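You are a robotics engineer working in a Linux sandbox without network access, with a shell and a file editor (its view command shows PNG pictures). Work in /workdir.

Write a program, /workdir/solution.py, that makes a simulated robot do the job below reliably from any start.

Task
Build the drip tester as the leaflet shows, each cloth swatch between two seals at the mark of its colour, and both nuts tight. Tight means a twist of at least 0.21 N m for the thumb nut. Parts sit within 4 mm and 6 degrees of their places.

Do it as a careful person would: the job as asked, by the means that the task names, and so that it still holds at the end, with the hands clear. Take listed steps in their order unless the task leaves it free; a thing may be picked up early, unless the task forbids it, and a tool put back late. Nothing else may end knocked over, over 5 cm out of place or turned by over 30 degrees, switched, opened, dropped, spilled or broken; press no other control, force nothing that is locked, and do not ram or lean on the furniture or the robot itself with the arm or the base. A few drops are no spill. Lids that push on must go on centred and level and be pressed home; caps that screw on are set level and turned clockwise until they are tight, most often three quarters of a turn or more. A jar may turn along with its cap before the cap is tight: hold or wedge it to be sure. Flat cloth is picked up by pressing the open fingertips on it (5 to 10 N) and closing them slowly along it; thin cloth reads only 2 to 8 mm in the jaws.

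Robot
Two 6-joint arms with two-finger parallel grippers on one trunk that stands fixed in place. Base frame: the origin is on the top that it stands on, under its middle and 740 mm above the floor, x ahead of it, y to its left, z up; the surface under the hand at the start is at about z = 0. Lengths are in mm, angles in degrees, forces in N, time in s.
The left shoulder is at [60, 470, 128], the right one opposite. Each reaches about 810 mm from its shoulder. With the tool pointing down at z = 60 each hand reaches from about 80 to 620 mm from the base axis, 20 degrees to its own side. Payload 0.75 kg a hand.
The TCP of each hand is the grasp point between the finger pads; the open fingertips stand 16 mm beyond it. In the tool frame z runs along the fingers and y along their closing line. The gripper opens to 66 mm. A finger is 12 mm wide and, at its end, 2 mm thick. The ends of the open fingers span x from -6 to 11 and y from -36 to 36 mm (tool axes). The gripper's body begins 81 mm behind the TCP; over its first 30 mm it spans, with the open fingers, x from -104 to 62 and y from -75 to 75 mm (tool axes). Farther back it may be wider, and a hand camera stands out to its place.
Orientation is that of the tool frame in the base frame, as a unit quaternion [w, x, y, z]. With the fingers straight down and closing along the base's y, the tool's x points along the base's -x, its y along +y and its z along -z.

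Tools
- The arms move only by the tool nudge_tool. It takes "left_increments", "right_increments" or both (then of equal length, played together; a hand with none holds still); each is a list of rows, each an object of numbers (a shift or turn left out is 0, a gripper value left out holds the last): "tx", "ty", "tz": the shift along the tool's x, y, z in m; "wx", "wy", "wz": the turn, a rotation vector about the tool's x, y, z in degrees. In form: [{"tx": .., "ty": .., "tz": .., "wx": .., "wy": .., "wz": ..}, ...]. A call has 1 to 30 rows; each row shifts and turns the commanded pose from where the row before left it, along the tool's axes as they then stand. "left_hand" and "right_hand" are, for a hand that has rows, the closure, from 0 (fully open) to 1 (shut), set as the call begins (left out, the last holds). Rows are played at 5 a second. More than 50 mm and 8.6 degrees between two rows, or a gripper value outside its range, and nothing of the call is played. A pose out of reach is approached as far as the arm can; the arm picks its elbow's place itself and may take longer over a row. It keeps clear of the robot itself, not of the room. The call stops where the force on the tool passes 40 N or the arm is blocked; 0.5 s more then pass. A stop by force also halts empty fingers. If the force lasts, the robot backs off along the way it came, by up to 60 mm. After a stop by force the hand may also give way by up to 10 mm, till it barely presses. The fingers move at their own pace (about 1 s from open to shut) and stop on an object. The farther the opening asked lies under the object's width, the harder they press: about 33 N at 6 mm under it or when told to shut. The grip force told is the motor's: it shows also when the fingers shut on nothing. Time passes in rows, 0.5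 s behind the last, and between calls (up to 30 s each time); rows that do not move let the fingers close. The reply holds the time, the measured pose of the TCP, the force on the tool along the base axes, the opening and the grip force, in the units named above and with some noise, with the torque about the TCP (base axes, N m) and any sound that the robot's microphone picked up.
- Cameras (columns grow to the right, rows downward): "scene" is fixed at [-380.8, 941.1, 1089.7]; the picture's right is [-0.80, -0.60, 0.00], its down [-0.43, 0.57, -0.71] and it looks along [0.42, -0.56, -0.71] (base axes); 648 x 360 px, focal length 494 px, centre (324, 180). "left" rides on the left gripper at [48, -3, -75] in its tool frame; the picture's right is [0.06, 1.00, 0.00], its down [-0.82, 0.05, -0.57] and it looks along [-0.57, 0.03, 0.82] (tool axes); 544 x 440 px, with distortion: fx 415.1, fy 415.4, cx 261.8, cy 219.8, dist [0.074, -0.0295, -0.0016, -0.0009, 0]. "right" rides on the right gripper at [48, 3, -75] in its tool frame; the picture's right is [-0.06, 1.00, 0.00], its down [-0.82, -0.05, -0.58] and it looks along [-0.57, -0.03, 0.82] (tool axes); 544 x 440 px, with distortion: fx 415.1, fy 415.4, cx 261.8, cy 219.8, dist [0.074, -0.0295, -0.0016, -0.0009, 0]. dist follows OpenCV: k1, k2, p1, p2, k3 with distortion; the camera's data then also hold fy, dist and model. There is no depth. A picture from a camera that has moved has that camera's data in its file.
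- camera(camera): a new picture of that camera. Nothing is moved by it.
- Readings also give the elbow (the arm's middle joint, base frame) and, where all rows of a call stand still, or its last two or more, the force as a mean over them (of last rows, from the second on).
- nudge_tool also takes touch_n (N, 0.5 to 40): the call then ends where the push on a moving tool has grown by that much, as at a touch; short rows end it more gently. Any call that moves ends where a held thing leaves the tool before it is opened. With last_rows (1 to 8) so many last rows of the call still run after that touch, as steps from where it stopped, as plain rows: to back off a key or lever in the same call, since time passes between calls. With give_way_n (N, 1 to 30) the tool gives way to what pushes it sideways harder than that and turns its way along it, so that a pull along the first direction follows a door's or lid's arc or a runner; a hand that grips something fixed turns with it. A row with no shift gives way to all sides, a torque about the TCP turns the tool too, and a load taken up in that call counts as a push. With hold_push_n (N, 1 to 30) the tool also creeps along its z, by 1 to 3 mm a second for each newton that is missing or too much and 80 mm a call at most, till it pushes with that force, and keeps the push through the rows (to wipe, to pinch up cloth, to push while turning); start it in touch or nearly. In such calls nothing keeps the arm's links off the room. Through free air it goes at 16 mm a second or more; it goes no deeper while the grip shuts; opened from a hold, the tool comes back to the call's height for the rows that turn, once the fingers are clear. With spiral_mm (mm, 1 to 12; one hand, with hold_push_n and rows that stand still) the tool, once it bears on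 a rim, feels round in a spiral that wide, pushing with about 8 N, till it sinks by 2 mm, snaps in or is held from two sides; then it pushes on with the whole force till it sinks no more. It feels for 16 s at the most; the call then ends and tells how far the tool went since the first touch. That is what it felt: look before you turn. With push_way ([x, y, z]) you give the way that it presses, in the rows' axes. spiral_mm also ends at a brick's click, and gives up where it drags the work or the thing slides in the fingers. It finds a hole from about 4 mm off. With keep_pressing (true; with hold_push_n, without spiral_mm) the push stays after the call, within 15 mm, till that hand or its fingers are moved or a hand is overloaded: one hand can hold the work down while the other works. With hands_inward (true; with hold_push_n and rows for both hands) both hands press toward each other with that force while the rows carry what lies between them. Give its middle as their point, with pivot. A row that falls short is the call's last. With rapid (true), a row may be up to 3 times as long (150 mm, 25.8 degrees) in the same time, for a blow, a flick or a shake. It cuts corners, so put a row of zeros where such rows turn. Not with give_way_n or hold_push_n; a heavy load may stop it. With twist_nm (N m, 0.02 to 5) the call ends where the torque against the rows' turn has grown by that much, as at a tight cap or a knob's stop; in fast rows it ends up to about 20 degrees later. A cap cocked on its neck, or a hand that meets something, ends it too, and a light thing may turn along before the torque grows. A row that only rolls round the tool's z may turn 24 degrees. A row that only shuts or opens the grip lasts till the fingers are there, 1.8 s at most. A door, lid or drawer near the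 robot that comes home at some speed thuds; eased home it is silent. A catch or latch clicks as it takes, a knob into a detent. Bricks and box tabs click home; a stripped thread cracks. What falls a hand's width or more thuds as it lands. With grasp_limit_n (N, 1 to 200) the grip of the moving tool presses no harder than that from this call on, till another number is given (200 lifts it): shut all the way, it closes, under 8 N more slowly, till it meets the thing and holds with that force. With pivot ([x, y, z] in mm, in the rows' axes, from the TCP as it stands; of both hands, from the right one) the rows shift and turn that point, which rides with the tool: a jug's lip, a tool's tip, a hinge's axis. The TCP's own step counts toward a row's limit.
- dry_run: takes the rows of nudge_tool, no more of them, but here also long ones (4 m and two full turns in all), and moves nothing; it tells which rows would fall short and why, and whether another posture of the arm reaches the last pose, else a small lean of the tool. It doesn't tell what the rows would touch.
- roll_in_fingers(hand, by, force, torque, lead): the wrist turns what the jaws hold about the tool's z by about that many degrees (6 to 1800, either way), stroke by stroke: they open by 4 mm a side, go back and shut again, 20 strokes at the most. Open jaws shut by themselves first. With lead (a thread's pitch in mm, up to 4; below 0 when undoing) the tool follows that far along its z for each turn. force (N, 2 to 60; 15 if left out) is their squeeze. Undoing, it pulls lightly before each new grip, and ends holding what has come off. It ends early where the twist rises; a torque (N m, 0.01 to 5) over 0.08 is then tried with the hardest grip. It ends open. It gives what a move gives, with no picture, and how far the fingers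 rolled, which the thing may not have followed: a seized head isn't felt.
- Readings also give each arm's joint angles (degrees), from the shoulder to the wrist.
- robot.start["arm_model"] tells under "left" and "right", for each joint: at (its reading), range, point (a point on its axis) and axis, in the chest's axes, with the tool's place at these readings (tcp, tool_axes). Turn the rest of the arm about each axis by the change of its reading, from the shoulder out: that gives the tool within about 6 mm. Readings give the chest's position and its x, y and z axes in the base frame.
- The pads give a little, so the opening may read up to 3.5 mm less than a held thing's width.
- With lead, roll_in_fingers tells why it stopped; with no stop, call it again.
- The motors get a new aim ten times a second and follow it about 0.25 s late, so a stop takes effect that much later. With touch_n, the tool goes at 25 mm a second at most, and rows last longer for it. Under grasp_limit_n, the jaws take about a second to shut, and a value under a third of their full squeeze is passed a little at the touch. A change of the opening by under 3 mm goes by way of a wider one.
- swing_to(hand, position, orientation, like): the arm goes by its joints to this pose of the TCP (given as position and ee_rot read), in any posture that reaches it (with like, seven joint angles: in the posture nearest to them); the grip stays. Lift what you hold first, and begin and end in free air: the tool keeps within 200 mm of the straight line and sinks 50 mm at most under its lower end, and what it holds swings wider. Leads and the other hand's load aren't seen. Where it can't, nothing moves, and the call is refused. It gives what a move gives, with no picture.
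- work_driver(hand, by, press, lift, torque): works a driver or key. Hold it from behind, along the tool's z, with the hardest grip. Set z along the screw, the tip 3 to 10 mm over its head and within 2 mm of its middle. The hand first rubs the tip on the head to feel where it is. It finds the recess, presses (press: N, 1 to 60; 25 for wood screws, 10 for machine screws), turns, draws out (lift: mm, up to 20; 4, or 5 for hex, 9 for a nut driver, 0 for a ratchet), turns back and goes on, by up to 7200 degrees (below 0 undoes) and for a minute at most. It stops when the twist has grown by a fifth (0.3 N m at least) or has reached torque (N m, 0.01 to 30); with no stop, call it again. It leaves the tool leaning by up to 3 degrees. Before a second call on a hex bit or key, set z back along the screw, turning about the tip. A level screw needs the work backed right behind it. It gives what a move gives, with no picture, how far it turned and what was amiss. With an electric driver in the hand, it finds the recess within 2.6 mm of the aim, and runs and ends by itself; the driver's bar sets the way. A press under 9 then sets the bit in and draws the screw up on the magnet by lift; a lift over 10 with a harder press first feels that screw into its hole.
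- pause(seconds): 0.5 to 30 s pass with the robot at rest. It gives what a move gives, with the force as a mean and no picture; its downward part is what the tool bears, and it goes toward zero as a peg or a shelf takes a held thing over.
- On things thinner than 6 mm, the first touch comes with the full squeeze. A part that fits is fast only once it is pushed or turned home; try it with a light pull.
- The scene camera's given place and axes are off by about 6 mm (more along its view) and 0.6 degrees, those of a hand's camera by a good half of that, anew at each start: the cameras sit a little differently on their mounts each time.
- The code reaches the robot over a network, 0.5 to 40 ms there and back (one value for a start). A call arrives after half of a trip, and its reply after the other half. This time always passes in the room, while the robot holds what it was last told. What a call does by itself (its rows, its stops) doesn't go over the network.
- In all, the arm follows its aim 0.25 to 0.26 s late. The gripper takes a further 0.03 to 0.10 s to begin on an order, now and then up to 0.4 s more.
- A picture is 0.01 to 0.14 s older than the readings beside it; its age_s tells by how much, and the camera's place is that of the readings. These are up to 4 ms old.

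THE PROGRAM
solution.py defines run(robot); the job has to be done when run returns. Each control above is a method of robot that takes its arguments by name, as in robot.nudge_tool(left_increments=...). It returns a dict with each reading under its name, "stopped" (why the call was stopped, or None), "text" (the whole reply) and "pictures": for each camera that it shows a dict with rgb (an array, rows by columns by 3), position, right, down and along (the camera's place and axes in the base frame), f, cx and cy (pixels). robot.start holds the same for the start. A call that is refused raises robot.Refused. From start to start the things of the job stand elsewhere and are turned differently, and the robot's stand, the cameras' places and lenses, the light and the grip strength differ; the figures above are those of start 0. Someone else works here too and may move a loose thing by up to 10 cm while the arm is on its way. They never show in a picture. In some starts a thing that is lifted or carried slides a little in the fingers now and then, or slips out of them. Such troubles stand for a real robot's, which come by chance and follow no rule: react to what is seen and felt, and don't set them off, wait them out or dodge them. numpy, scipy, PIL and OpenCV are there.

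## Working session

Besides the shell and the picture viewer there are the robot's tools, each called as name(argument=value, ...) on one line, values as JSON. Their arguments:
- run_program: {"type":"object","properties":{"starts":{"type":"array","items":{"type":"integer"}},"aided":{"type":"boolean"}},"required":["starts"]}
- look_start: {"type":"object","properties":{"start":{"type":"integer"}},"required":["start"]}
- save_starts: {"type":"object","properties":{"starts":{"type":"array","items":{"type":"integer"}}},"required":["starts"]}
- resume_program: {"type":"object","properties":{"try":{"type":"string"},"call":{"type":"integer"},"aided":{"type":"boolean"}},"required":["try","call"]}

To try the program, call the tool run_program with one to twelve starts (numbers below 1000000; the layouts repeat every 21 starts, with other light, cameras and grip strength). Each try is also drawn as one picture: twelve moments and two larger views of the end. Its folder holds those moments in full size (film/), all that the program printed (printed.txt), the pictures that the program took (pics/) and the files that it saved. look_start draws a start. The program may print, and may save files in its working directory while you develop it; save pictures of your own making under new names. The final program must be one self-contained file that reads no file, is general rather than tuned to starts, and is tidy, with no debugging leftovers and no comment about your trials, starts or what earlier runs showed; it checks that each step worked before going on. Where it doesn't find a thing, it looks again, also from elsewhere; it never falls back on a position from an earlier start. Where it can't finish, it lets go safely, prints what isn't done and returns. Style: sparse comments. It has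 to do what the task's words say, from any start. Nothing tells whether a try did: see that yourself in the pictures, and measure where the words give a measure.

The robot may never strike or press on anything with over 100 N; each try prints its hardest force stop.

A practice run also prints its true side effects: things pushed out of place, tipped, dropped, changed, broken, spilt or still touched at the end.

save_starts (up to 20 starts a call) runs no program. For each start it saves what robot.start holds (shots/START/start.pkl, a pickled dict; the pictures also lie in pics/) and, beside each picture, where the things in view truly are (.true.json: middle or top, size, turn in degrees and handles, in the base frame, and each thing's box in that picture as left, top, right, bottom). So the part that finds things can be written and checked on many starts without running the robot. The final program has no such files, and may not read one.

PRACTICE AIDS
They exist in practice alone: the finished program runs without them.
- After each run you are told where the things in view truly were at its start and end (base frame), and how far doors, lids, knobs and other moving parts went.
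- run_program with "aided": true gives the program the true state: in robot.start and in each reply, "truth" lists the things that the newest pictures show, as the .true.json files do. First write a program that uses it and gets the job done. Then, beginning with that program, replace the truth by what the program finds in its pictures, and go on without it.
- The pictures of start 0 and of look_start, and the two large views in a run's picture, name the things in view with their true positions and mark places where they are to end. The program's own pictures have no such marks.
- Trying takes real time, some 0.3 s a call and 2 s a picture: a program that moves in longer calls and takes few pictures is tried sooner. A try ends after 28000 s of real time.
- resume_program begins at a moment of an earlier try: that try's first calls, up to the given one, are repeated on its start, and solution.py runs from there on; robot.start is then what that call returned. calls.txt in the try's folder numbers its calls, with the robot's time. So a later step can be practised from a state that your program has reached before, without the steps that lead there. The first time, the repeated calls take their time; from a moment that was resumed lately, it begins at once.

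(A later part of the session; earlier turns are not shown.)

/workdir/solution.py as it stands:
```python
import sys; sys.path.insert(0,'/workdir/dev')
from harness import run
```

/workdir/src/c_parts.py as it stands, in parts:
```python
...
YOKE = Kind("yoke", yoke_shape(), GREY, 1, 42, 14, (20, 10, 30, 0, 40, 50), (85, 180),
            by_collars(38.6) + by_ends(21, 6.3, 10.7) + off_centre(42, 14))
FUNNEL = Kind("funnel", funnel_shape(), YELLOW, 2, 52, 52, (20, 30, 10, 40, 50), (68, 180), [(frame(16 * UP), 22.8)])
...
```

View /workdir/runs/027_start118/film.png

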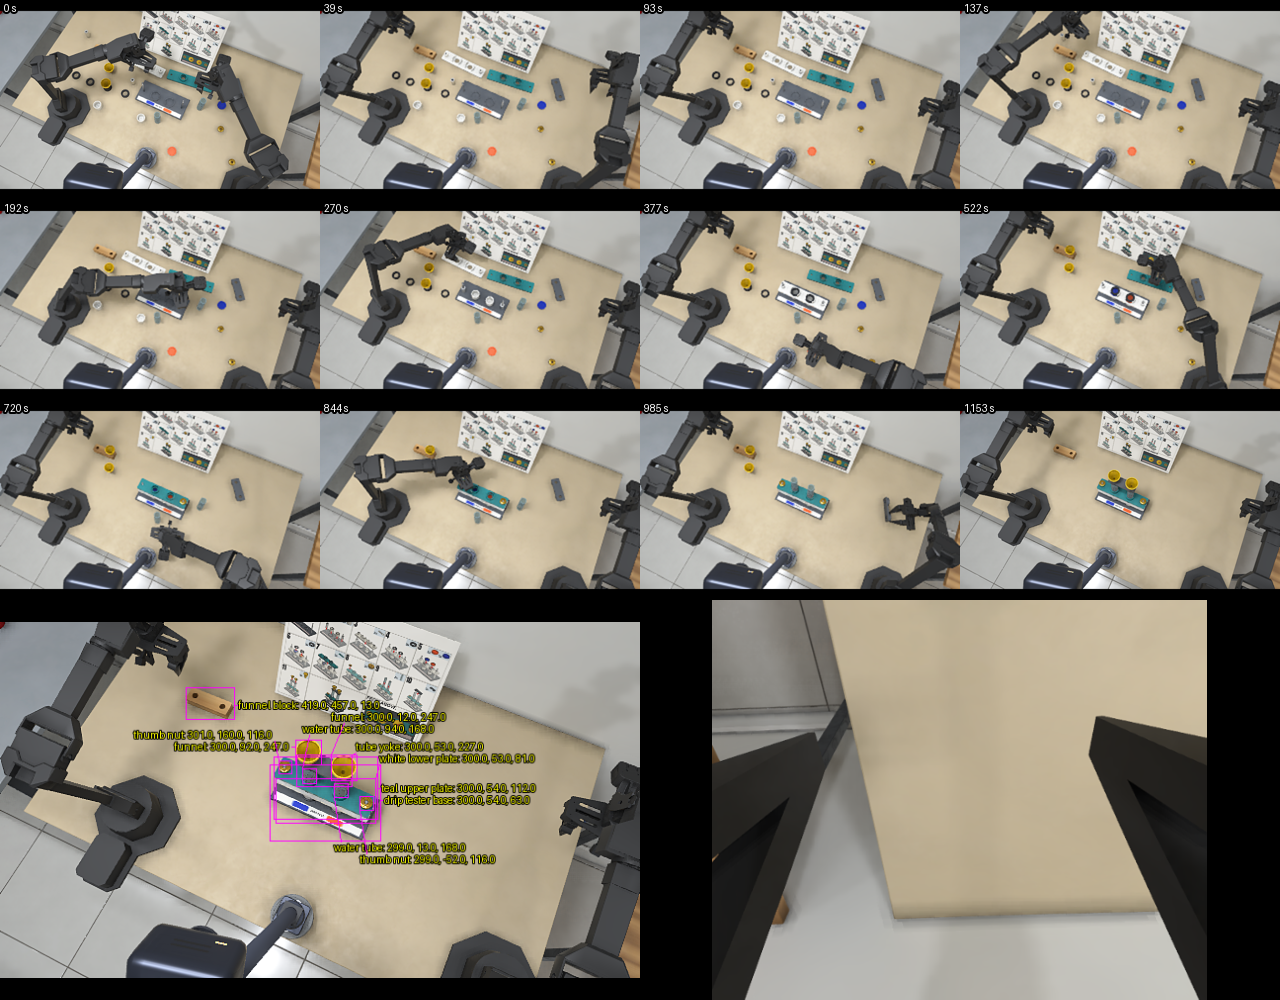

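```bash
cd /workdir/dev; export OMP_NUM_THREADS=1 OPENBLAS_NUM_THREADS=1; sed -i 's/by_collars(38.6)/by_collars(40)/' ../src/c_parts.py; cp -r ../src ../src_027; cat v2.py p1.py d5.py d6.py | head -120; ls ../runs | sed 's/_start.*//' | uniq -c | tr '\n' ' '
```

```text
# survey evaluation over many logs: python v2.py 8_0 8_1 ...
from lib import *
import json,multiprocessing as mp,os
def truth_of(start):
    out=[]
    for f in glob.glob(f'/workdir/shots/{start%21}/pics/*.true.json'):
        d=json.load(open(f)); out+= d if isinstance(d,list) else d.get('things',d.get('truth'))
    return out
def views_of(run):
    L=load(run); w=World(); H={h:Hand(w.belief,h) for h in SIDE}; views=[]; last=L[0][3]; truth=[]
    for k,n,kw,r,dt in L:
        truth+=r.get('truth',[])
        if n=='nudge_tool': last=r
        if n=='camera' and kw['camera']!='scene':
            h=kw['camera']; H[h].q=inverse(h,rpose(last,h)); H[h].width=last[h+'_grip_width']
            v=View(r['pictures'][h],H[h]); v.k=k; views.append(v)
    views=views[:16]
    ok=[w.calibrate(H[h],[v for v in views if v.arm is H[h]][:8]) for h in SIDE]
    return w,H,views,truth,ok
def one(run):
    cv2.setNumThreads(1)
    w,H,views,truth,ok=views_of(run); t=time.time()
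    see=World.see; seen=set()
    def s2(s,*a): see(s,*a); seen.update(s.things)
    World.see=s2; w.survey(views); World.see=see; truth+=truth_of(int(run.split('_')[1])); tb=w.table.cloud
    out=[];errs=[]
    for th in w.things:
        c=apply(th.pose,th.kind.height/2*UP); d=[np.array(a['centre'][:2])-c[:2] for a in truth if NAME.get(a['name'])==th.kind.name]; d=min(d,key=norm) if d else None
        if d is not None and norm(d)<15 and not th.lost: errs.append(norm(d))
        elif th.kind not in (NUT,BLOCK,LEAFLET,FUNNEL,TUBE) or th.lost or len(w.all_of(th.kind))>th.kind.count: out.append('%s%s@%.0f,%.0f'%(th.kind.name,'?'*th.lost,*c[:2])+('/%.0f'%heading(th.pose[:,0]) if not th.kind.round else ''))
        if th.pose[2,2]<.99: out.append('%s tilt %.0f'%(th.kind.name,angle_between(th.pose[:3,2],UP)))
    out+=['[pruned %s@%.0f,%.0f %.2f]'%(t.kind.name,*t.pose[:2,3],t.credit) for t in seen if t not in w.things]+['(weak %s %.2f)'%(t.kind.name,t.credit) for t in w.things if t.credit<.3]
    out+=['L%.0f,%.0f,%.0f %.1f'%(*t.pose[:2,3],heading(t.pose[:,0]),t.credit) for t in w.all_of(LEAFLET)]
    return '%s %s %.0fs err %.1f/%.1f miss %s | %s'%(run,'' if all(ok) else ok,time.time()-t,np.mean(errs),max(errs),[k.name for k in w.missing()],' '.join(out))
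if __name__=='__main__':
    with mp.Pool(2) as p:
        for s in p.imap(one,sys.argv[1:]): print(s,flush=True)
# offline plan check on survey logs
from v2 import *
class FR: pass
def mk(run):
    L=load(run); r=FR(); r.start=L[0][3]; job=Job(r); w=job.world; H={a.name:a for a in job.arms}; views=[]
    for k,n,kw,rr,dt in L:
        if n=='nudge_tool': [a.read(rr) for a in job.arms]
        if len(views)==16 and n=='nudge_tool': break
        if n=='camera': views.append(View(rr['pictures'][kw['camera']],H[kw['camera']]))
    qs=[a.q for a in job.arms]
    for h in SIDE: w.calibrate(H[h],[v for v in views if v.arm is H[h]])
    w.survey(views)
    for a,q in zip(job.arms,qs): a.q=q; a.robot=None
    job.robot=None
    return job
Arm.allowed=lambda s,p: True
def one(run):
    import harness; cv2.setNumThreads(1); f='/workdir/tmp/job_%s.pkl'%run
    if not os.path.exists(f): harness.P(open(f,'wb')).dump(mk(run))
    job=harness.restore(f); job.world.failed=[]; job.shunted=collections.Counter(); job.steps=leaflet_steps(job.loose(BASE)[0]); out=[]; t0=time.time()
    for step in job.steps:
        while seats:=[s for s in step if not s.done]:
            try: t,tr,seat=job.next_move(seats)
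            except Exception as e: out.append('FAIL %s %r'%(seats[0].kind.name,e)); break
            out.append('%s%s:%s%.0f/%.0f'%('' if seat.support and seat.support.kind is not BLOCK else '>>' if seat.support else '>',t.kind.name[:4],tr.arm.name[0],angle_between(tr.relative[:3,2],-UP),tr.cost))
            seat.take(t); seat.done=True
            if len(out)>40: break
        if 'FAIL' in out[-1]: break
    return '%s %.0fs '%(run,time.time()-t0)+' '.join(out)
if __name__=='__main__':
    with mp.Pool(2) as p:
        for s in p.imap(one,sys.argv[1:]): print(s,flush=True)
# regression over all drops: replays the looks from the first FOUND on; prints final pose. python d5.py out.pkl runs...
from replay import *
import multiprocessing as mp
def cases(run):
    T=trace(run); out=[]
    for i,l in enumerate(T):
        m=re.match(r' *(\d+) DROP (.*?) \d+ \d+ \[',l)
        if not m: continue
        ks=[]
        for l2 in T[i+1:]:
            if ' MOVE ' in l2 or ' DROP ' in l2: break
            if 'FOUND '+m[2] in l2 and len(ks)<3: ks.append(int(l2.split()[0]))
        ks=sorted(set(ks))
        if ks and os.path.exists(rundir(run)+'/ck/see%04d.pkl'%ks[0]): out.append((run,m[2],ks))
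    return out
def one(c):
    cv2.setNumThreads(1); run,name,ks=c; L=load(run,False); w=None; t0=time.time()
    for k in ks:
        if w is None:
            w,v=seen(run,k,L); lost=[t for t in w.things if t.lost and t.kind.name==name]; arms={v.arm.name:v.arm}
        else:
            p=list([r for n,_,_,r,_ in L if n==k][0]['pictures'].items())[0]; rr=[r for n,_,_,r,_ in L if n<k and 'left_position' in r][-1]
            if p[0] not in arms: continue
            arm=arms[p[0]]; arm.read(rr); p[1]['rgb']=cv2.imread(p[1]['file'])[:,:,::-1].copy(); v=View(p[1],arm)
        w.see(v)
    t=lost[0] if lost else None
    return (run,name,tuple(ks)),(t and (t.centre,t.pose[:3,2],t.lost,time.time()-t0))
if __name__=='__main__':
    runs=[os.path.basename(d)[1:].replace('_start','_') for d in sorted(glob.glob('/workdir/runs/02[01]_start*'))]
    cs=[c for r in runs for c in cases(r) if len(sys.argv)<3 or c[1] in sys.argv[2:]]
    with mp.Pool(2) as p: R=dict(p.map(one,cs,1))
    pickle.dump(R,open(sys.argv[1],'wb')); print(len(R),'cases',np.mean([r[3] for r in R.values() if r]))
import pickle,sys,numpy as np
A,B=(pickle.load(open(f,'rb')) for f in sys.argv[1:3])
for k in B:
    a,b=A.get(k),B[k]
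    if not a or not b: continue
    ang=np.degrees(np.arccos(np.clip(a[1]@b[1],-1,1)))
    if k[1] in('sleeve','tube','seal'): ang=min(ang,180-ang)
    if np.linalg.norm(a[0]-b[0])>3 or ang>8 or a[2]!=b[2]: print(k,a[0].round(),a[1].round(2),a[2],'->',b[0].round(),b[1].round(2),b[2])
      1 003       1 004       1 005       2 006       1 007      12 008       1 009       1 010       1 011       1 012       1 013       1 014       1 015       1 016      12 017      12 018      12 019      12 020      12 021      12 022       1 023      12 024       1 025       8 026       1 027 
```

```bash
cd /workdir/dev; export OMP_NUM_THREADS=1 OPENBLAS_NUM_THREADS=1; timeout 550 python p1.py 8_0 8_1 8_4 8_6 8_7 8_11 17_12 17_13 17_18 17_19 2>&1 | cut -c1-420
```

```text
8_0 7s slee:l10/1 slee:r10/1 cup:l10/0 cup:l10/1 whit:l10/0 seal:l10/1 seal:l10/1 oran:r10/1 blue:r30/6 seal:l10/0 >>funn:l35/5 seal:l10/0 teal:r20/3 nut:r0/0 >nut:r10/0 nut:l0/0 tube:r20/3 tube:l20/5 yoke:r30/4 funn:l20/0 funn:l20/0
8_1 6s slee:l10/1 slee:l10/1 cup:l10/0 cup:l0/1 whit:l10/0 seal:l10/1 seal:l10/1 oran:r10/1 blue:r30/6 seal:l10/1 >>funn:l10/0 seal:l10/0 teal:l20/3 nut:r0/0 >nut:r10/0 nut:l0/0 tube:r20/3 FAIL tube ValueError('min() iterable argument is empty')
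8_4 10s slee:l10/1 >slee:l10/1 slee:r10/1 cup:l10/1 cup:l30/4 >whit:l10/0 whit:r10/1 seal:l10/2 seal:l30/7 blue:r10/1 oran:r10/1 seal:l10/2 >>funn:l10/0 seal:r10/1 teal:r10/0 nut:r0/0 nut:r0/0 tube:r0/0 tube:r0/1 yoke:r20/0 funn:l40/4 >funn:l10/0 funn:r20/0
8_6 7s slee:l10/1 slee:l40/8 cup:l10/1 cup:l20/2 whit:l20/3 seal:l10/1 seal:l20/4 oran:r10/1 blue:r10/1 seal:l10/0 >>funn:l60/12 seal:l20/4 teal:r10/0 nut:r0/0 >nut:r10/0 nut:l0/0 tube:r0/0 tube:r10/2 yoke:r20/0 funn:l30/2 funn:l40/7
8_7 7s slee:l10/1 slee:l10/1 cup:l10/0 cup:l10/1 whit:l10/0 seal:l10/1 seal:l10/1 oran:l10/1 >blue:r10/1 blue:l10/1 seal:l10/0 seal:l10/0 teal:l10/0 nut:l0/0 >nut:r0/1 nut:l0/0 tube:l40/6 >tube:r10/0 tube:l0/0 yoke:r50/8 funn:l20/0 funn:l40/3
8_11 6s slee:l10/1 slee:l30/5 cup:l10/0 cup:l10/1 whit:l10/0 seal:l10/1 seal:l10/1 blue:r10/0 oran:r10/1 seal:l10/1 >>funn:l10/0 seal:l10/1 teal:r10/0 nut:r0/0 >nut:r0/1 nut:l0/0 tube:r10/1 tube:r20/3 yoke:r20/1 funn:l20/0 funn:r30/1
17_12 8s slee:l10/1 >slee:l10/0 slee:r10/1 cup:r10/0 cup:l20/3 whit:r20/3 seal:l10/1 seal:r10/2 oran:r10/1 blue:r10/1 seal:l10/0 >>funn:l10/0 seal:l30/6 teal:r30/6 nut:r0/0 >nut:r20/2 nut:r0/0 tube:r0/0 tube:r0/0 yoke:r20/1 funn:r20/0 funn:l30/2
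17_13 3s slee:l10/1 slee:l20/2 cup:l10/0 cup:l0/1 whit:l10/0 seal:l10/1 seal:l10/1 oran:r10/0 blue:r20/4 seal:l10/0 FAIL seal ValueError('min() iterable argument is empty')
17_18 7s slee:r10/1 slee:l10/3 cup:r10/0 cup:l30/4 whit:r10/1 seal:r10/1 seal:r30/6 blue:r10/1 oran:r10/1 seal:l10/1 seal:r30/6 teal:r10/1 nut:r0/0 FAIL nut ValueError('min() iterable argument is empty')
17_19 6s slee:l10/1 slee:l20/3 cup:l10/0 cup:l10/1 whit:l10/0 seal:l10/1 seal:l10/1 oran:r10/0 blue:l10/1 seal:l10/0 seal:l10/1 teal:r10/1 nut:r0/0 FAIL nut ValueError('min() iterable argument is empty')
```

```bash
cd /workdir; cat dev/build.py; python dev/build.py; wc solution.py; grep -n "log(" solution.py | head; python -m py_compile solution.py && cp solution.py sol_028.py; sed -n 1,40p solution.py
```

```text
import glob,re,sys
s=''.join(open(f).read() for f in sorted(glob.glob('/workdir/src/*.py')))
s=re.sub(r'(?m)^ *log\(.*\n','',s)
s=re.sub(r'\n+(# -{10,} )',r'\n\n\n\1',s)
open(sys.argv[1] if len(sys.argv)>1 else '/workdir/solution.py','w').write(s)
  2350  14129 116804 solution.py
494:# For each material, the least and the most of log(red/green), log(blue/green) and log(brightness),
522:    red, green, blue = np.moveaxis(np.log(colours * (200 / table).astype(np.float32) + 10), -1, 0)
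523:    return red - green, blue - green, (red + green + blue) / 3 - np.float32(np.log(210))
"""Builds the drip tester with two arms, guided by the hand cameras.

Lengths are in mm and angles in degrees; poses are 4x4 matrices in the base frame.
"""
import collections
import contextlib
import copy
import functools
import itertools
import types

import cv2
import numpy as np
from numpy.linalg import inv, norm
from scipy.linalg import block_diag
from scipy.spatial import ConvexHull
from scipy.spatial.transform import Rotation


# ---------------------------------------------------------------- geometry

DEG = np.pi / 180
UP = np.array([0.0, 0.0, 1.0])


def rot_x(angle):
    c, s = np.cos(angle * DEG), np.sin(angle * DEG)
    return np.array([[1, 0, 0], [0, c, -s], [0, s, c]])


def rot_y(angle):
    c, s = np.cos(angle * DEG), np.sin(angle * DEG)
    return np.array([[c, 0, s], [0, 1, 0], [-s, 0, c]])


def rot_z(angle):
    c, s = np.cos(angle * DEG), np.sin(angle * DEG)
    return np.array([[c, -s, 0], [s, c, 0], [0, 0, 1]])
```

run_program(starts=[120,121,122,123,124,125,126,127,128,129,131,132])

```text
start 120: the program ran to its end; ended at 829 s after 627 calls; force stops 0; side effects: none; picture: runs/028_start120/film.png
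truly, at the start (base frame, mm): drip tester base middle [303.0, -78.0, 63.0], turned -90.0 degrees; white lower plate middle [453.0, 70.0, 17.0], turned -86.0 degrees; teal upper plate middle [469.0, -263.0, 14.0], turned 92.0 degrees; tube yoke middle [361.0, -517.0, 9.0], turned 103.0 degrees; drip cup middle [62.0, 267.0, 18.0], turned 43.0 degrees; spacer sleeve middle [196.0, 109.0, 25.0], turned 171.0 degrees; rubber seal middle [264.0, 144.0, 4.0], turned -83.0 degrees; rubber seal middle [257.0, 242.0, 4.0], turned -82.0 degrees; blue swatch hoop middle [241.0, -323.0, 4.0], turned -16.0 degrees; water tube middle [305.0, -307.0, 60.0], turned 6.0 degrees; funnel middle [269.0, 364.0, 28.0], turned -128.0 degrees; drip cup middle [166.0, -31.0, 18.0], turned 119.0 degrees; spacer sleeve middle [496.0, 363.0, 25.0], turned 48.0 degrees; rubber seal middle [375.0, 176.0, 4.0], turned -86.0 degrees; rubber seal middle [397.0, 417.0, 4.0], turned 55.0 degrees; orange swatch hoop middle [97.0, -313.0, 4.0], turned 119.0 degrees
truly, at the end (base frame, mm): drip tester base middle [303.0, -78.0, 63.0], turned -91.0 degrees; white lower plate middle [303.0, -78.0, 81.0], turned -91.0 degrees; teal upper plate middle [303.0, -78.0, 112.0], turned 90.0 degrees; tube yoke middle [303.0, -78.0, 227.0], turned -91.0 degrees; water tube middle [303.0, -118.0, 168.0], turned 21.0 degrees; funnel middle [304.0, -38.0, 247.0], turned 67.0 degrees; water tube middle [304.0, -38.0, 168.0], turned 136.0 degrees; funnel middle [302.0, -118.0, 247.0], turned 162.0 degrees; thumb nut middle [302.0, -184.0, 116.0], turned 119.0 degrees; thumb nut middle [304.0, 28.0, 116.0], turned 129.0 degrees; funnel block middle [418.0, 305.0, 13.0], turned -90.0 degrees

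start 121: the program ran to its end; ended at 855 s after 697 calls; force stops 0; side effects: none; picture: runs/028_start121/film.png
truly, at the start (base frame, mm): drip tester base middle [283.0, 5.0, 63.0], turned -90.0 degrees; white lower plate middle [418.0, 130.0, 17.0], turned -90.0 degrees; teal upper plate middle [423.0, -171.0, 14.0], turned -96.0 degrees; tube yoke middle [297.0, -409.0, 9.0], turned -162.0 degrees; drip cup middle [150.0, 4.0, 18.0], turned -94.0 degrees; spacer sleeve middle [122.0, 198.0, 25.0], turned -129.0 degrees; rubber seal middle [338.0, 198.0, 4.0], turned -95.0 degrees; rubber seal middle [255.0, 254.0, 4.0], turned -118.0 degrees; blue swatch hoop middle [82.0, -276.0, 4.0], turned -167.0 degrees; water tube middle [316.0, -172.0, 60.0], turned -180.0 degrees; funnel middle [429.0, 458.0, 28.0], turned 96.0 degrees; drip cup middle [205.0, 328.0, 18.0], turned 27.0 degrees; spacer sleeve middle [265.0, 427.0, 25.0], turned -22.0 degrees; rubber seal middle [326.0, 301.0, 4.0], turned -101.0 degrees; rubber seal middle [265.0, 508.0, 4.0], turned -171.0 degrees; orange swatch hoop middle [141.0, -182.0, 4.0], turned 141.0 degrees
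truly, at the end (base frame, mm): drip tester base middle [283.0, 5.0, 63.0], turned -90.0 degrees; white lower plate middle [283.0, 4.0, 81.0], turned -90.0 degrees; teal upper plate middle [283.0, 6.0, 112.0], turned -90.0 degrees; tube yoke middle [284.0, 6.0, 227.0], turned -90.0 degrees; water tube middle [284.0, 46.0, 168.0], turned -165.0 degrees; funnel middle [284.0, -34.0, 247.0], turned 16.0 degrees; water tube middle [283.0, -34.0, 168.0], turned 105.0 degrees; funnel middle [283.0, 45.0, 247.0], turned -17.0 degrees; thumb nut middle [284.0, 111.0, 116.0], turned -166.0 degrees; thumb nut middle [283.0, -101.0, 116.0], turned 67.0 degrees; funnel block middle [418.0, 355.0, 13.0], turned -90.0 degrees
Trying again: the seal slipped out of the fingers.

start 122: the program ran to its end; ended at 1222 s after 1250 calls; force stops 0; side effects: none; picture: runs/028_start122/film.png
truly, at the start (base frame, mm): drip tester base middle [303.0, -35.0, 63.0], turned -93.0 degrees; white lower plate middle [403.0, 249.0, 17.0], turned -87.0 degrees; teal upper plate middle [413.0, -47.0, 14.0], turned -90.0 degrees; tube yoke middle [493.0, -269.0, 9.0], turned 128.0 degrees; drip cup middle [571.0, 312.0, 18.0], turned 154.0 degrees; spacer sleeve middle [276.0, 333.0, 25.0], turned -173.0 degrees; rubber seal middle [322.0, 172.0, 4.0], turned -80.0 degrees; rubber seal middle [323.0, 446.0, 4.0], turned -69.0 degrees; blue swatch hoop middle [109.0, -39.0, 4.0], turned 148.0 degrees; water tube middle [27.0, -250.0, 60.0], turned 11.0 degrees; funnel middle [238.0, 409.0, 28.0], turned -24.0 degrees; drip cup middle [142.0, 614.0, 18.0], turned -117.0 degrees; spacer sleeve middle [491.0, 471.0, 25.0], turned 46.0 degrees; rubber seal middle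 [321.0, 269.0, 4.0], turned -106.0 degrees; rubber seal middle [356.0, 566.0, 4.0], turned -120.0 degrees; water tube middle [230.0, -278.0, 60.0], turned 73.0 degrees
truly, at the end (base frame, mm): drip tester base middle [303.0, -35.0, 63.0], turned -93.0 degrees; white lower plate middle [303.0, -34.0, 81.0], turned -94.0 degrees; teal upper plate middle [303.0, -34.0, 112.0], turned -93.0 degrees; tube yoke middle [303.0, -35.0, 227.0], turned -94.0 degrees; drip cup middle [305.0, 6.0, 32.0], turned 47.0 degrees; water tube middle [301.0, -74.0, 168.0], turned -52.0 degrees; funnel middle [301.0, -75.0, 247.0], turned -176.0 degrees; drip cup middle [301.0, -75.0, 32.0], turned 120.0 degrees; spacer sleeve middle [309.0, 71.0, 39.0], turned -1.0 degrees; water tube middle [305.0, 6.0, 168.0], turned 85.0 degrees; funnel middle [305.0, 6.0, 247.0], turned -143.0 degrees; thumb nut middle [309.0, 71.0, 116.0], turned -75.0 degrees; thumb nut middle [296.0, -140.0, 116.0], turned -11.0 degrees; funnel block middle [418.0, 455.0, 13.0], turned -90.0 degrees
Trying again: no way to set the seal down.
Trying again: the blue hoop slipped out of the fingers.
Trying again: the blue hoop is not where it was.
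Trying again: the blue hoop slipped out of the fingers.
Trying again: the nut slipped out of the fingers.
Trying again: the yoke slipped out of the fingers.
Trying again: the fingers missed the yoke.
Trying again: the fingers missed the yoke.
Trying again: the yoke is not where it was.

start 123: the program ran to its end; ended at 850 s after 668 calls; force stops 0; side effects: none; picture: runs/028_start123/film.png
truly, at the start (base frame, mm): drip tester base middle [255.0, -119.0, 63.0], turned -87.0 degrees; white lower plate middle [403.0, 23.0, 17.0], turned -98.0 degrees; teal upper plate middle [368.0, -250.0, 14.0], turned -90.0 degrees; tube yoke middle [435.0, -487.0, 9.0], turned 152.0 degrees; drip cup middle [144.0, 254.0, 18.0], turned -157.0 degrees; spacer sleeve middle [49.0, -64.0, 25.0], turned -65.0 degrees; rubber seal middle [287.0, 73.0, 4.0], turned 5.0 degrees; rubber seal middle [195.0, 171.0, 4.0], turned 77.0 degrees; blue swatch hoop middle [79.0, -186.0, 4.0], turned -86.0 degrees; water tube middle [450.0, -388.0, 60.0], turned -117.0 degrees; funnel middle [497.0, 257.0, 28.0], turned -64.0 degrees; drip cup middle [135.0, -80.0, 18.0], turned -171.0 degrees; spacer sleeve middle [189.0, 85.0, 25.0], turned 145.0 degrees; rubber seal middle [300.0, 163.0, 4.0], turned -75.0 degrees; rubber seal middle [196.0, 346.0, 4.0], turned -100.0 degrees; orange swatch hoop middle [354.0, -584.0, 4.0], turned 5.0 degrees
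truly, at the end (base frame, mm): drip tester base middle [254.0, -119.0, 63.0], turned -87.0 degrees; white lower plate middle [254.0, -119.0, 81.0], turned -87.0 degrees; teal upper plate middle [254.0, -118.0, 112.0], turned -87.0 degrees; tube yoke middle [254.0, -118.0, 227.0], turned -87.0 degrees; drip cup middle [256.0, -159.0, 32.0], turned -153.0 degrees; spacer sleeve middle [247.0, -13.0, 39.0], turned 40.0 degrees; rubber seal middle [252.0, -78.0, 78.0], turned -11.0 degrees; rubber seal middle [256.0, -158.0, 78.0], turned -85.0 degrees; blue swatch hoop middle [251.0, -79.0, 86.0], turned -83.0 degrees; water tube middle [257.0, -158.0, 168.0], turned -69.0 degrees; funnel middle [256.0, -158.0, 247.0], turned -120.0 degrees; drip cup middle [252.0, -78.0, 32.0], turned 177.0 degrees; spacer sleeve middle [259.0, -225.0, 39.0], turned 117.0 degrees; rubber seal middle [252.0, -79.0, 94.0], turned -117.0 degrees; rubber seal middle [255.0, -159.0, 94.0], turned 129.0 degrees; orange swatch hoop middle [255.0, -159.0, 86.0], turned 114.0 degrees

start 124: the program ran to its end; ended at 963 s after 724 calls; force stops 0; side effects: none; picture: runs/028_start124/film.png
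truly, at the start (base frame, mm): drip tester base middle [295.0, 41.0, 63.0], turned -93.0 degrees; white lower plate middle [428.0, 224.0, 17.0], turned -90.0 degrees; teal upper plate middle [415.0, -82.0, 14.0], turned -86.0 degrees; tube yoke middle [373.0, -390.0, 9.0], turned -23.0 degrees; drip cup middle [246.0, 254.0, 18.0], turned -174.0 degrees; spacer sleeve middle [284.0, 573.0, 25.0], turned -1.0 degrees; rubber seal middle [321.0, 244.0, 4.0], turned -77.0 degrees; rubber seal middle [345.0, 435.0, 4.0], turned 137.0 degrees; blue swatch hoop middle [103.0, 60.0, 4.0], turned 150.0 degrees; water tube middle [218.0, -143.0, 60.0], turned 177.0 degrees; funnel middle [343.0, 384.0, 17.0], turned 145.0 degrees; drip cup middle [228.0, 407.0, 18.0], turned -12.0 degrees; spacer sleeve middle [579.0, 393.0, 25.0], turned 146.0 degrees; rubber seal middle [286.0, 329.0, 4.0], turned -71.0 degrees; rubber seal middle [238.0, 489.0, 4.0], turned -125.0 degrees; orange swatch hoop middle [173.0, 24.0, 4.0], turned 88.0 degrees
truly, at the end (base frame, mm): drip tester base middle [295.0, 41.0, 63.0], turned -93.0 degrees; white lower plate middle [295.0, 40.0, 81.0], turned -93.0 degrees; teal upper plate middle [295.0, 41.0, 112.0], turned -93.0 degrees; tube yoke middle [296.0, 41.0, 227.0], turned 87.0 degrees; water tube middle [294.0, 1.0, 168.0], turned 174.0 degrees; funnel middle [295.0, 1.0, 247.0], turned 134.0 degrees; water tube middle [297.0, 80.0, 168.0], turned -161.0 degrees; funnel middle [298.0, 80.0, 247.0], turned 94.0 degrees; thumb nut middle [300.0, 147.0, 116.0], turned 73.0 degrees; thumb nut middle [290.0, -65.0, 116.0], turned -51.0 degrees; funnel block middle [418.0, 455.0, 13.0], turned -90.0 degrees
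Trying again: the left arm was stopped: out of reach.
Trying again: the funnel is not where it was.

start 125: the program ran to its end; ended at 867 s after 747 calls; force stops 0; side effects: none; picture: runs/028_start125/film.png
truly, at the start (base frame, mm): drip tester base middle [303.0, -98.0, 63.0], turned -86.0 degrees; white lower plate middle [419.0, 10.0, 17.0], turned -90.0 degrees; teal upper plate middle [426.0, -286.0, 14.0], turned -89.0 degrees; tube yoke middle [541.0, -461.0, 9.0], turned 3.0 degrees; drip cup middle [89.0, 87.0, 18.0], turned -158.0 degrees; spacer sleeve middle [166.0, -156.0, 25.0], turned -170.0 degrees; rubber seal middle [323.0, 83.0, 4.0], turned -90.0 degrees; rubber seal middle [298.0, 232.0, 4.0], turned -147.0 degrees; blue swatch hoop middle [347.0, -305.0, 4.0], turned -14.0 degrees; water tube middle [62.0, -239.0, 60.0], turned 30.0 degrees; funnel middle [188.0, 211.0, 28.0], turned -106.0 degrees; drip cup middle [124.0, 345.0, 18.0], turned 103.0 degrees; spacer sleeve middle [541.0, 231.0, 25.0], turned -42.0 degrees; rubber seal middle [333.0, 144.0, 4.0], turned -89.0 degrees; rubber seal middle [216.0, 337.0, 4.0], turned -68.0 degrees; orange swatch hoop middle [273.0, -328.0, 4.0], turned -86.0 degrees
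truly, at the end (base frame, mm): drip tester base middle [303.0, -98.0, 63.0], turned -87.0 degrees; white lower plate middle [304.0, -98.0, 81.0], turned -87.0 degrees; teal upper plate middle [304.0, -98.0, 112.0], turned -87.0 degrees; tube yoke middle [303.0, -98.0, 227.0], turned 94.0 degrees; water tube middle [306.0, -138.0, 168.0], turned -12.0 degrees; funnel middle [306.0, -138.0, 247.0], turned -130.0 degrees; water tube middle [301.0, -59.0, 168.0], turned 153.0 degrees; funnel middle [300.0, -59.0, 247.0], turned 41.0 degrees; thumb nut middle [297.0, 7.0, 116.0], turned -142.0 degrees; thumb nut middle [310.0, -204.0, 116.0], turned -71.0 degrees; funnel block middle [418.0, 255.0, 13.0], turned -90.0 degrees; leaflet middle [598.0, -135.0, 133.0], turned -83.0 degrees
Trying again: the cup is not where it was.

start 126: the program ran to its end; ended at 884 s after 747 calls; force stops 0; side effects: none; picture: runs/028_start126/film.png
truly, at the start (base frame, mm): drip tester base middle [292.0, 78.0, 63.0], turned -98.0 degrees; white lower plate middle [418.0, 230.0, 17.0], turned -90.0 degrees; teal upper plate middle [456.0, -44.0, 14.0], turned -101.0 degrees; tube yoke middle [474.0, -306.0, 9.0], turned -135.0 degrees; drip cup middle [483.0, 204.0, 18.0], turned -91.0 degrees; spacer sleeve middle [249.0, 483.0, 25.0], turned 61.0 degrees; rubber seal middle [263.0, 301.0, 4.0], turned -96.0 degrees; rubber seal middle [204.0, 383.0, 4.0], turned -6.0 degrees; blue swatch hoop middle [305.0, -171.0, 4.0], turned 4.0 degrees; water tube middle [312.0, -109.0, 60.0], turned -152.0 degrees; funnel middle [258.0, 333.0, 20.0], turned -130.0 degrees; drip cup middle [210.0, 547.0, 18.0], turned -16.0 degrees; spacer sleeve middle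 [130.0, 84.0, 25.0], turned -170.0 degrees; rubber seal middle [304.0, 367.0, 4.0], turned -90.0 degrees; rubber seal middle [359.0, 495.0, 4.0], turned -87.0 degrees; orange swatch hoop middle [283.0, -242.0, 4.0], turned -42.0 degrees
truly, at the end (base frame, mm): drip tester base middle [292.0, 79.0, 63.0], turned -98.0 degrees; white lower plate middle [292.0, 78.0, 81.0], turned -98.0 degrees; teal upper plate middle [292.0, 79.0, 112.0], turned -98.0 degrees; tube yoke middle [291.0, 79.0, 227.0], turned -97.0 degrees; drip cup middle [298.0, 118.0, 32.0], turned -22.0 degrees; water tube middle [297.0, 119.0, 168.0], turned -143.0 degrees; funnel middle [285.0, 40.0, 247.0], turned 8.0 degrees; drip cup middle [287.0, 38.0, 32.0], turned -113.0 degrees; spacer sleeve middle [277.0, -27.0, 39.0], turned 139.0 degrees; water tube middle [286.0, 39.0, 168.0], turned 44.0 degrees; funnel middle [295.0, 118.0, 247.0], turned 68.0 degrees; thumb nut middle [306.0, 184.0, 116.0], turned -75.0 degrees; thumb nut middle [278.0, -27.0, 116.0], turned -152.0 degrees; funnel block middle [418.0, 452.0, 13.0], turned -90.0 degrees
Trying again: the seal is not where it was.
Trying again: the seal is not where it was.

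start 127: the program ran to its end; ended at 876 s after 769 calls; force stops 0; side effects: none; picture: runs/028_start127/film.png
truly, at the start (base frame, mm): drip tester base middle [278.0, 88.0, 63.0], turned -96.0 degrees; white lower plate middle [408.0, 217.0, 17.0], turned -92.0 degrees; teal upper plate middle [418.0, -50.0, 14.0], turned -90.0 degrees; tube yoke middle [558.0, -240.0, 9.0], turned 43.0 degrees; drip cup middle [120.0, 37.0, 18.0], turned 121.0 degrees; spacer sleeve middle [360.0, 580.0, 25.0], turned -132.0 degrees; rubber seal middle [302.0, 270.0, 4.0], turned -85.0 degrees; rubber seal middle [324.0, 440.0, 4.0], turned -104.0 degrees; blue swatch hoop middle [392.0, -322.0, 4.0], turned -92.0 degrees; water tube middle [45.0, -262.0, 60.0], turned -80.0 degrees; drip cup middle [205.0, 450.0, 18.0], turned 20.0 degrees; spacer sleeve middle [164.0, 177.0, 25.0], turned 30.0 degrees; rubber seal middle [313.0, 352.0, 4.0], turned -115.0 degrees; rubber seal middle [255.0, 557.0, 4.0], turned -63.0 degrees; orange swatch hoop middle [445.0, -227.0, 4.0], turned -169.0 degrees; water tube middle [291.0, -130.0, 60.0], turned 4.0 degrees
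truly, at the end (base frame, mm): drip tester base middle [278.0, 88.0, 63.0], turned -96.0 degrees; white lower plate middle [279.0, 87.0, 81.0], turned -96.0 degrees; teal upper plate middle [279.0, 87.0, 112.0], turned -96.0 degrees; tube yoke middle [279.0, 87.0, 227.0], turned 84.0 degrees; water tube middle [283.0, 127.0, 168.0], turned -70.0 degrees; funnel middle [275.0, 46.0, 247.0], turned -145.0 degrees; water tube middle [275.0, 48.0, 168.0], turned 14.0 degrees; funnel middle [284.0, 126.0, 247.0], turned 156.0 degrees; thumb nut middle [290.0, 193.0, 116.0], turned 7.0 degrees; thumb nut middle [267.0, -18.0, 116.0], turned -173.0 degrees; funnel block middle [418.0, 452.0, 13.0], turned -90.0 degrees; leaflet middle [578.0, 133.0, 133.0], turned -95.0 degrees
Trying again: the nut slipped out of the fingers.

start 128: the program ran to its end; ended at 813 s after 701 calls; force stops 0; side effects: none; picture: runs/028_start128/film.png
truly, at the start (base frame, mm): drip tester base middle [300.0, -7.0, 63.0], turned -88.0 degrees; white lower plate middle [417.0, 144.0, 17.0], turned -90.0 degrees; teal upper plate middle [419.0, -150.0, 14.0], turned -89.0 degrees; tube yoke middle [222.0, -423.0, 9.0], turned 99.0 degrees; drip cup middle [205.0, 423.0, 18.0], turned -165.0 degrees; spacer sleeve middle [258.0, 421.0, 25.0], turned -10.0 degrees; rubber seal middle [224.0, 196.0, 4.0], turned -80.0 degrees; rubber seal middle [327.0, 332.0, 4.0], turned -59.0 degrees; blue swatch hoop middle [190.0, -150.0, 4.0], turned -16.0 degrees; water tube middle [185.0, -58.0, 60.0], turned -54.0 degrees; funnel middle [219.0, 350.0, 28.0], turned 159.0 degrees; drip cup middle [129.0, 114.0, 18.0], turned 138.0 degrees; spacer sleeve middle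 [122.0, 309.0, 25.0], turned 35.0 degrees; rubber seal middle [293.0, 246.0, 4.0], turned -78.0 degrees; rubber seal middle [346.0, 424.0, 4.0], turned 53.0 degrees; orange swatch hoop middle [275.0, -200.0, 4.0], turned 99.0 degrees
truly, at the end (base frame, mm): drip tester base middle [299.0, -7.0, 63.0], turned -88.0 degrees; white lower plate middle [300.0, -7.0, 81.0], turned -88.0 degrees; teal upper plate middle [299.0, -7.0, 112.0], turned -88.0 degrees; tube yoke middle [299.0, -8.0, 227.0], turned -89.0 degrees; water tube middle [300.0, -48.0, 168.0], turned -67.0 degrees; funnel middle [300.0, -47.0, 247.0], turned 89.0 degrees; water tube middle [298.0, 33.0, 168.0], turned 159.0 degrees; funnel middle [297.0, 32.0, 247.0], turned 159.0 degrees; thumb nut middle [303.0, -113.0, 116.0], turned 112.0 degrees; thumb nut middle [295.0, 99.0, 116.0], turned 101.0 degrees; funnel block middle [418.0, 355.0, 13.0], turned -90.0 degrees

start 129: the program ran to its end; ended at 885 s after 691 calls; force stops 0; side effects: none; picture: runs/028_start129/film.png
truly, at the start (base frame, mm): drip tester base middle [273.0, -41.0, 63.0], turned -84.0 degrees; white lower plate middle [470.0, 97.0, 17.0], turned -88.0 degrees; teal upper plate middle [397.0, -175.0, 14.0], turned -85.0 degrees; tube yoke middle [360.0, -477.0, 9.0], turned 88.0 degrees; drip cup middle [134.0, 207.0, 18.0], turned 153.0 degrees; spacer sleeve middle [243.0, 185.0, 25.0], turned -60.0 degrees; rubber seal middle [324.0, 191.0, 4.0], turned -75.0 degrees; rubber seal middle [337.0, 326.0, 4.0], turned -95.0 degrees; blue swatch hoop middle [302.0, -343.0, 4.0], turned 161.0 degrees; water tube middle [167.0, -305.0, 60.0], turned -172.0 degrees; funnel middle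 [247.0, 285.0, 28.0], turned -61.0 degrees; drip cup middle [167.0, 355.0, 18.0], turned 107.0 degrees; spacer sleeve middle [494.0, 417.0, 25.0], turned -43.0 degrees; rubber seal middle [325.0, 261.0, 4.0], turned -94.0 degrees; rubber seal middle [386.0, 512.0, 4.0], turned 131.0 degrees; orange swatch hoop middle [216.0, -371.0, 4.0], turned 121.0 degrees
truly, at the end (base frame, mm): drip tester base middle [272.0, -41.0, 63.0], turned -84.0 degrees; white lower plate middle [273.0, -41.0, 81.0], turned -84.0 degrees; teal upper plate middle [272.0, -40.0, 112.0], turned 96.0 degrees; tube yoke middle [273.0, -41.0, 227.0], turned -84.0 degrees; water tube middle [268.0, 0.0, 168.0], turned -166.0 degrees; funnel middle [269.0, -2.0, 247.0], turned -80.0 degrees; water tube middle [276.0, -80.0, 168.0], turned 176.0 degrees; funnel middle [277.0, -81.0, 247.0], turned -9.0 degrees; thumb nut middle [262.0, 65.0, 116.0], turned 85.0 degrees; thumb nut middle [283.0, -146.0, 116.0], turned 74.0 degrees; funnel block middle [418.0, 355.0, 13.0], turned -90.0 degrees
Trying again: the seal is not where it was.
Trying again: the seal is not where it was.

start 131: the program ran to its end; ended at 795 s after 639 calls; force stops 0; side effects: none; picture: runs/028_start131/film.png
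truly, at the start (base frame, mm): drip tester base middle [294.0, 6.0, 63.0], turned -90.0 degrees; white lower plate middle [139.0, 155.0, 17.0], turned -98.0 degrees; teal upper plate middle [418.0, -150.0, 14.0], turned -90.0 degrees; tube yoke middle [339.0, -521.0, 9.0], turned 153.0 degrees; drip cup middle [393.0, 237.0, 18.0], turned -16.0 degrees; spacer sleeve middle [247.0, 484.0, 25.0], turned -11.0 degrees; rubber seal middle [439.0, 138.0, 4.0], turned -117.0 degrees; rubber seal middle [244.0, 371.0, 4.0], turned -96.0 degrees; blue swatch hoop middle [166.0, -163.0, 4.0], turned -85.0 degrees; water tube middle [501.0, -247.0, 60.0], turned -96.0 degrees; drip cup middle [466.0, 35.0, 18.0], turned 24.0 degrees; spacer sleeve middle [179.0, 349.0, 25.0], turned -96.0 degrees; rubber seal middle [230.0, 291.0, 4.0], turned -103.0 degrees; rubber seal middle [308.0, 296.0, 4.0], turned -122.0 degrees; orange swatch hoop middle [227.0, -264.0, 4.0], turned -120.0 degrees; water tube middle [317.0, -222.0, 60.0], turned 113.0 degrees
truly, at the end (base frame, mm): drip tester base middle [294.0, 6.0, 63.0], turned -90.0 degrees; white lower plate middle [294.0, 6.0, 81.0], turned -90.0 degrees; teal upper plate middle [295.0, 6.0, 112.0], turned -90.0 degrees; tube yoke middle [294.0, 6.0, 227.0], turned -90.0 degrees; water tube middle [295.0, -33.0, 168.0], turned -67.0 degrees; funnel middle [294.0, 46.0, 247.0], turned 153.0 degrees; water tube middle [295.0, 46.0, 168.0], turned 127.0 degrees; funnel middle [295.0, -33.0, 247.0], turned 153.0 degrees; thumb nut middle [294.0, -100.0, 116.0], turned -55.0 degrees; thumb nut middle [294.0, 112.0, 116.0], turned 113.0 degrees; funnel block middle [418.0, 355.0, 13.0], turned -90.0 degrees

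start 132: the program ran to its end; ended at 897 s after 713 calls; force stops 0; side effects: none; picture: runs/028_start132/film.png
truly, at the start (base frame, mm): drip tester base middle [303.0, -58.0, 63.0], turned -88.0 degrees; white lower plate middle [423.0, 125.0, 17.0], turned -92.0 degrees; teal upper plate middle [439.0, -142.0, 14.0], turned -95.0 degrees; tube yoke middle [465.0, -334.0, 9.0], turned 177.0 degrees; drip cup middle [158.0, 161.0, 18.0], turned -16.0 degrees; spacer sleeve middle [174.0, 324.0, 25.0], turned 42.0 degrees; rubber seal middle [281.0, 177.0, 4.0], turned -102.0 degrees; rubber seal middle [237.0, 300.0, 4.0], turned -96.0 degrees; blue swatch hoop middle [181.0, -226.0, 4.0], turned 167.0 degrees; water tube middle [83.0, -192.0, 60.0], turned -23.0 degrees; funnel middle [293.0, 148.0, 20.0], turned 29.0 degrees; drip cup middle [243.0, 398.0, 18.0], turned 167.0 degrees; spacer sleeve middle [503.0, 209.0, 25.0], turned 71.0 degrees; rubber seal middle [303.0, 284.0, 4.0], turned -98.0 degrees; orange swatch hoop middle [105.0, -275.0, 4.0], turned -152.0 degrees; water tube middle [389.0, -436.0, 60.0], turned -4.0 degrees
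truly, at the end (base frame, mm): drip tester base middle [303.0, -58.0, 63.0], turned -88.0 degrees; white lower plate middle [303.0, -57.0, 81.0], turned -88.0 degrees; teal upper plate middle [302.0, -57.0, 112.0], turned -88.0 degrees; tube yoke middle [302.0, -56.0, 227.0], turned -89.0 degrees; water tube middle [304.0, -97.0, 168.0], turned -51.0 degrees; funnel middle [303.0, -95.0, 247.0], turned 105.0 degrees; water tube middle [301.0, -17.0, 168.0], turned 58.0 degrees; funnel middle [301.0, -16.0, 247.0], turned 100.0 degrees; thumb nut middle [298.0, 48.0, 116.0], turned 113.0 degrees; thumb nut middle [307.0, -164.0, 116.0], turned -8.0 degrees; funnel block middle [418.0, 356.0, 13.0], turned -90.0 degrees
Trying again: the nut slipped out of the fingers.
```

```bash
cd /workdir; cmp solution.py sol_028.py && echo same; cat dev/hoops.py; ls runs/028_start122 runs/028_start122/film; ls runs/028_start122/pics | wc -l; for s in runs/028_start*; do echo "$s: $(grep -c . $s/printed.txt)"; done
```

```text
same
# for each run of a batch: the picture that shows most of both hoops on the white plate. hoops.py 022
import sys,glob,os,cv2,numpy as np
ims=[]
for d in sorted(glob.glob('/workdir/runs/%s_start*'%sys.argv[1]),key=lambda d:int(d.split('start')[1])):
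    best=(-1,None,None)
    fs=sorted((f for f in glob.glob(d+'/pics/*.png') if not os.path.basename(f).startswith('000')),key=lambda f:int(os.path.basename(f).split('_')[0]))
    for f in fs[30:]:
        im=cv2.imread(f); b,g,r=np.log(im[::2,::2].astype(np.float32)+10).transpose(2,0,1)
        B=((b-g>.45)).astype(np.uint8); O=((r-g>.45)&(r>4.5)).astype(np.uint8); W=cv2.dilate(((b>4.9)&(r-b<.12)&(r-b>-.15)).astype(np.uint8),np.ones((9,9)))
        sc=[];cs=[]
        for M in (B,O):
            n,l,s,c=cv2.connectedComponentsWithStats(M); a=np.sort(s[1:,4])[::-1]; sc.append(min(a[1]*4,a[0]) if len(a)>1 else 0); cs.append(c[1+np.argmax(s[1:,4])] if n>1 else np.zeros(2))
        s=min(sc)*(np.linalg.norm(cs[0]-cs[1])<110)
        if s>best[0]: best=(s,im,f)
    im=cv2.resize(cv2.rotate(best[1],cv2.ROTATE_180),None,fx=.6,fy=.6,interpolation=cv2.INTER_AREA); cv2.putText(im,d.split('/')[-1]+' '+os.path.basename(best[2]),(2,14),0,.45,(0,0,255),1); ims.append(im)
ims+=[0*ims[0]]*(-len(ims)%4)
cv2.imwrite('/workdir/tmp/m.png',np.vstack([np.hstack(ims[i:i+4]) for i in range(0,len(ims),4)]))
runs/028_start122:
calls.txt
film
film.png
pics
printed.txt
solution.py

runs/028_start122/film:
00_0s.png
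01_39s.png
02_90s.png
03_138s.png
04_196s.png
05_277s.png
06_429s.png
07_588s.png
08_768s.png
09_897s.png
10_1058s.png
11_1222s.png
420
runs/028_start120: 0
runs/028_start121: 1
runs/028_start122: 9
runs/028_start123: 0
runs/028_start124: 2
runs/028_start125: 1
runs/028_start126: 2
runs/028_start127: 1
runs/028_start128: 0
runs/028_start129: 2
runs/028_start131: 0
runs/028_start132: 1
```

```bash
cd /workdir; export OMP_NUM_THREADS=1; python dev/hoops.py 028
```

```text
(no output)
```

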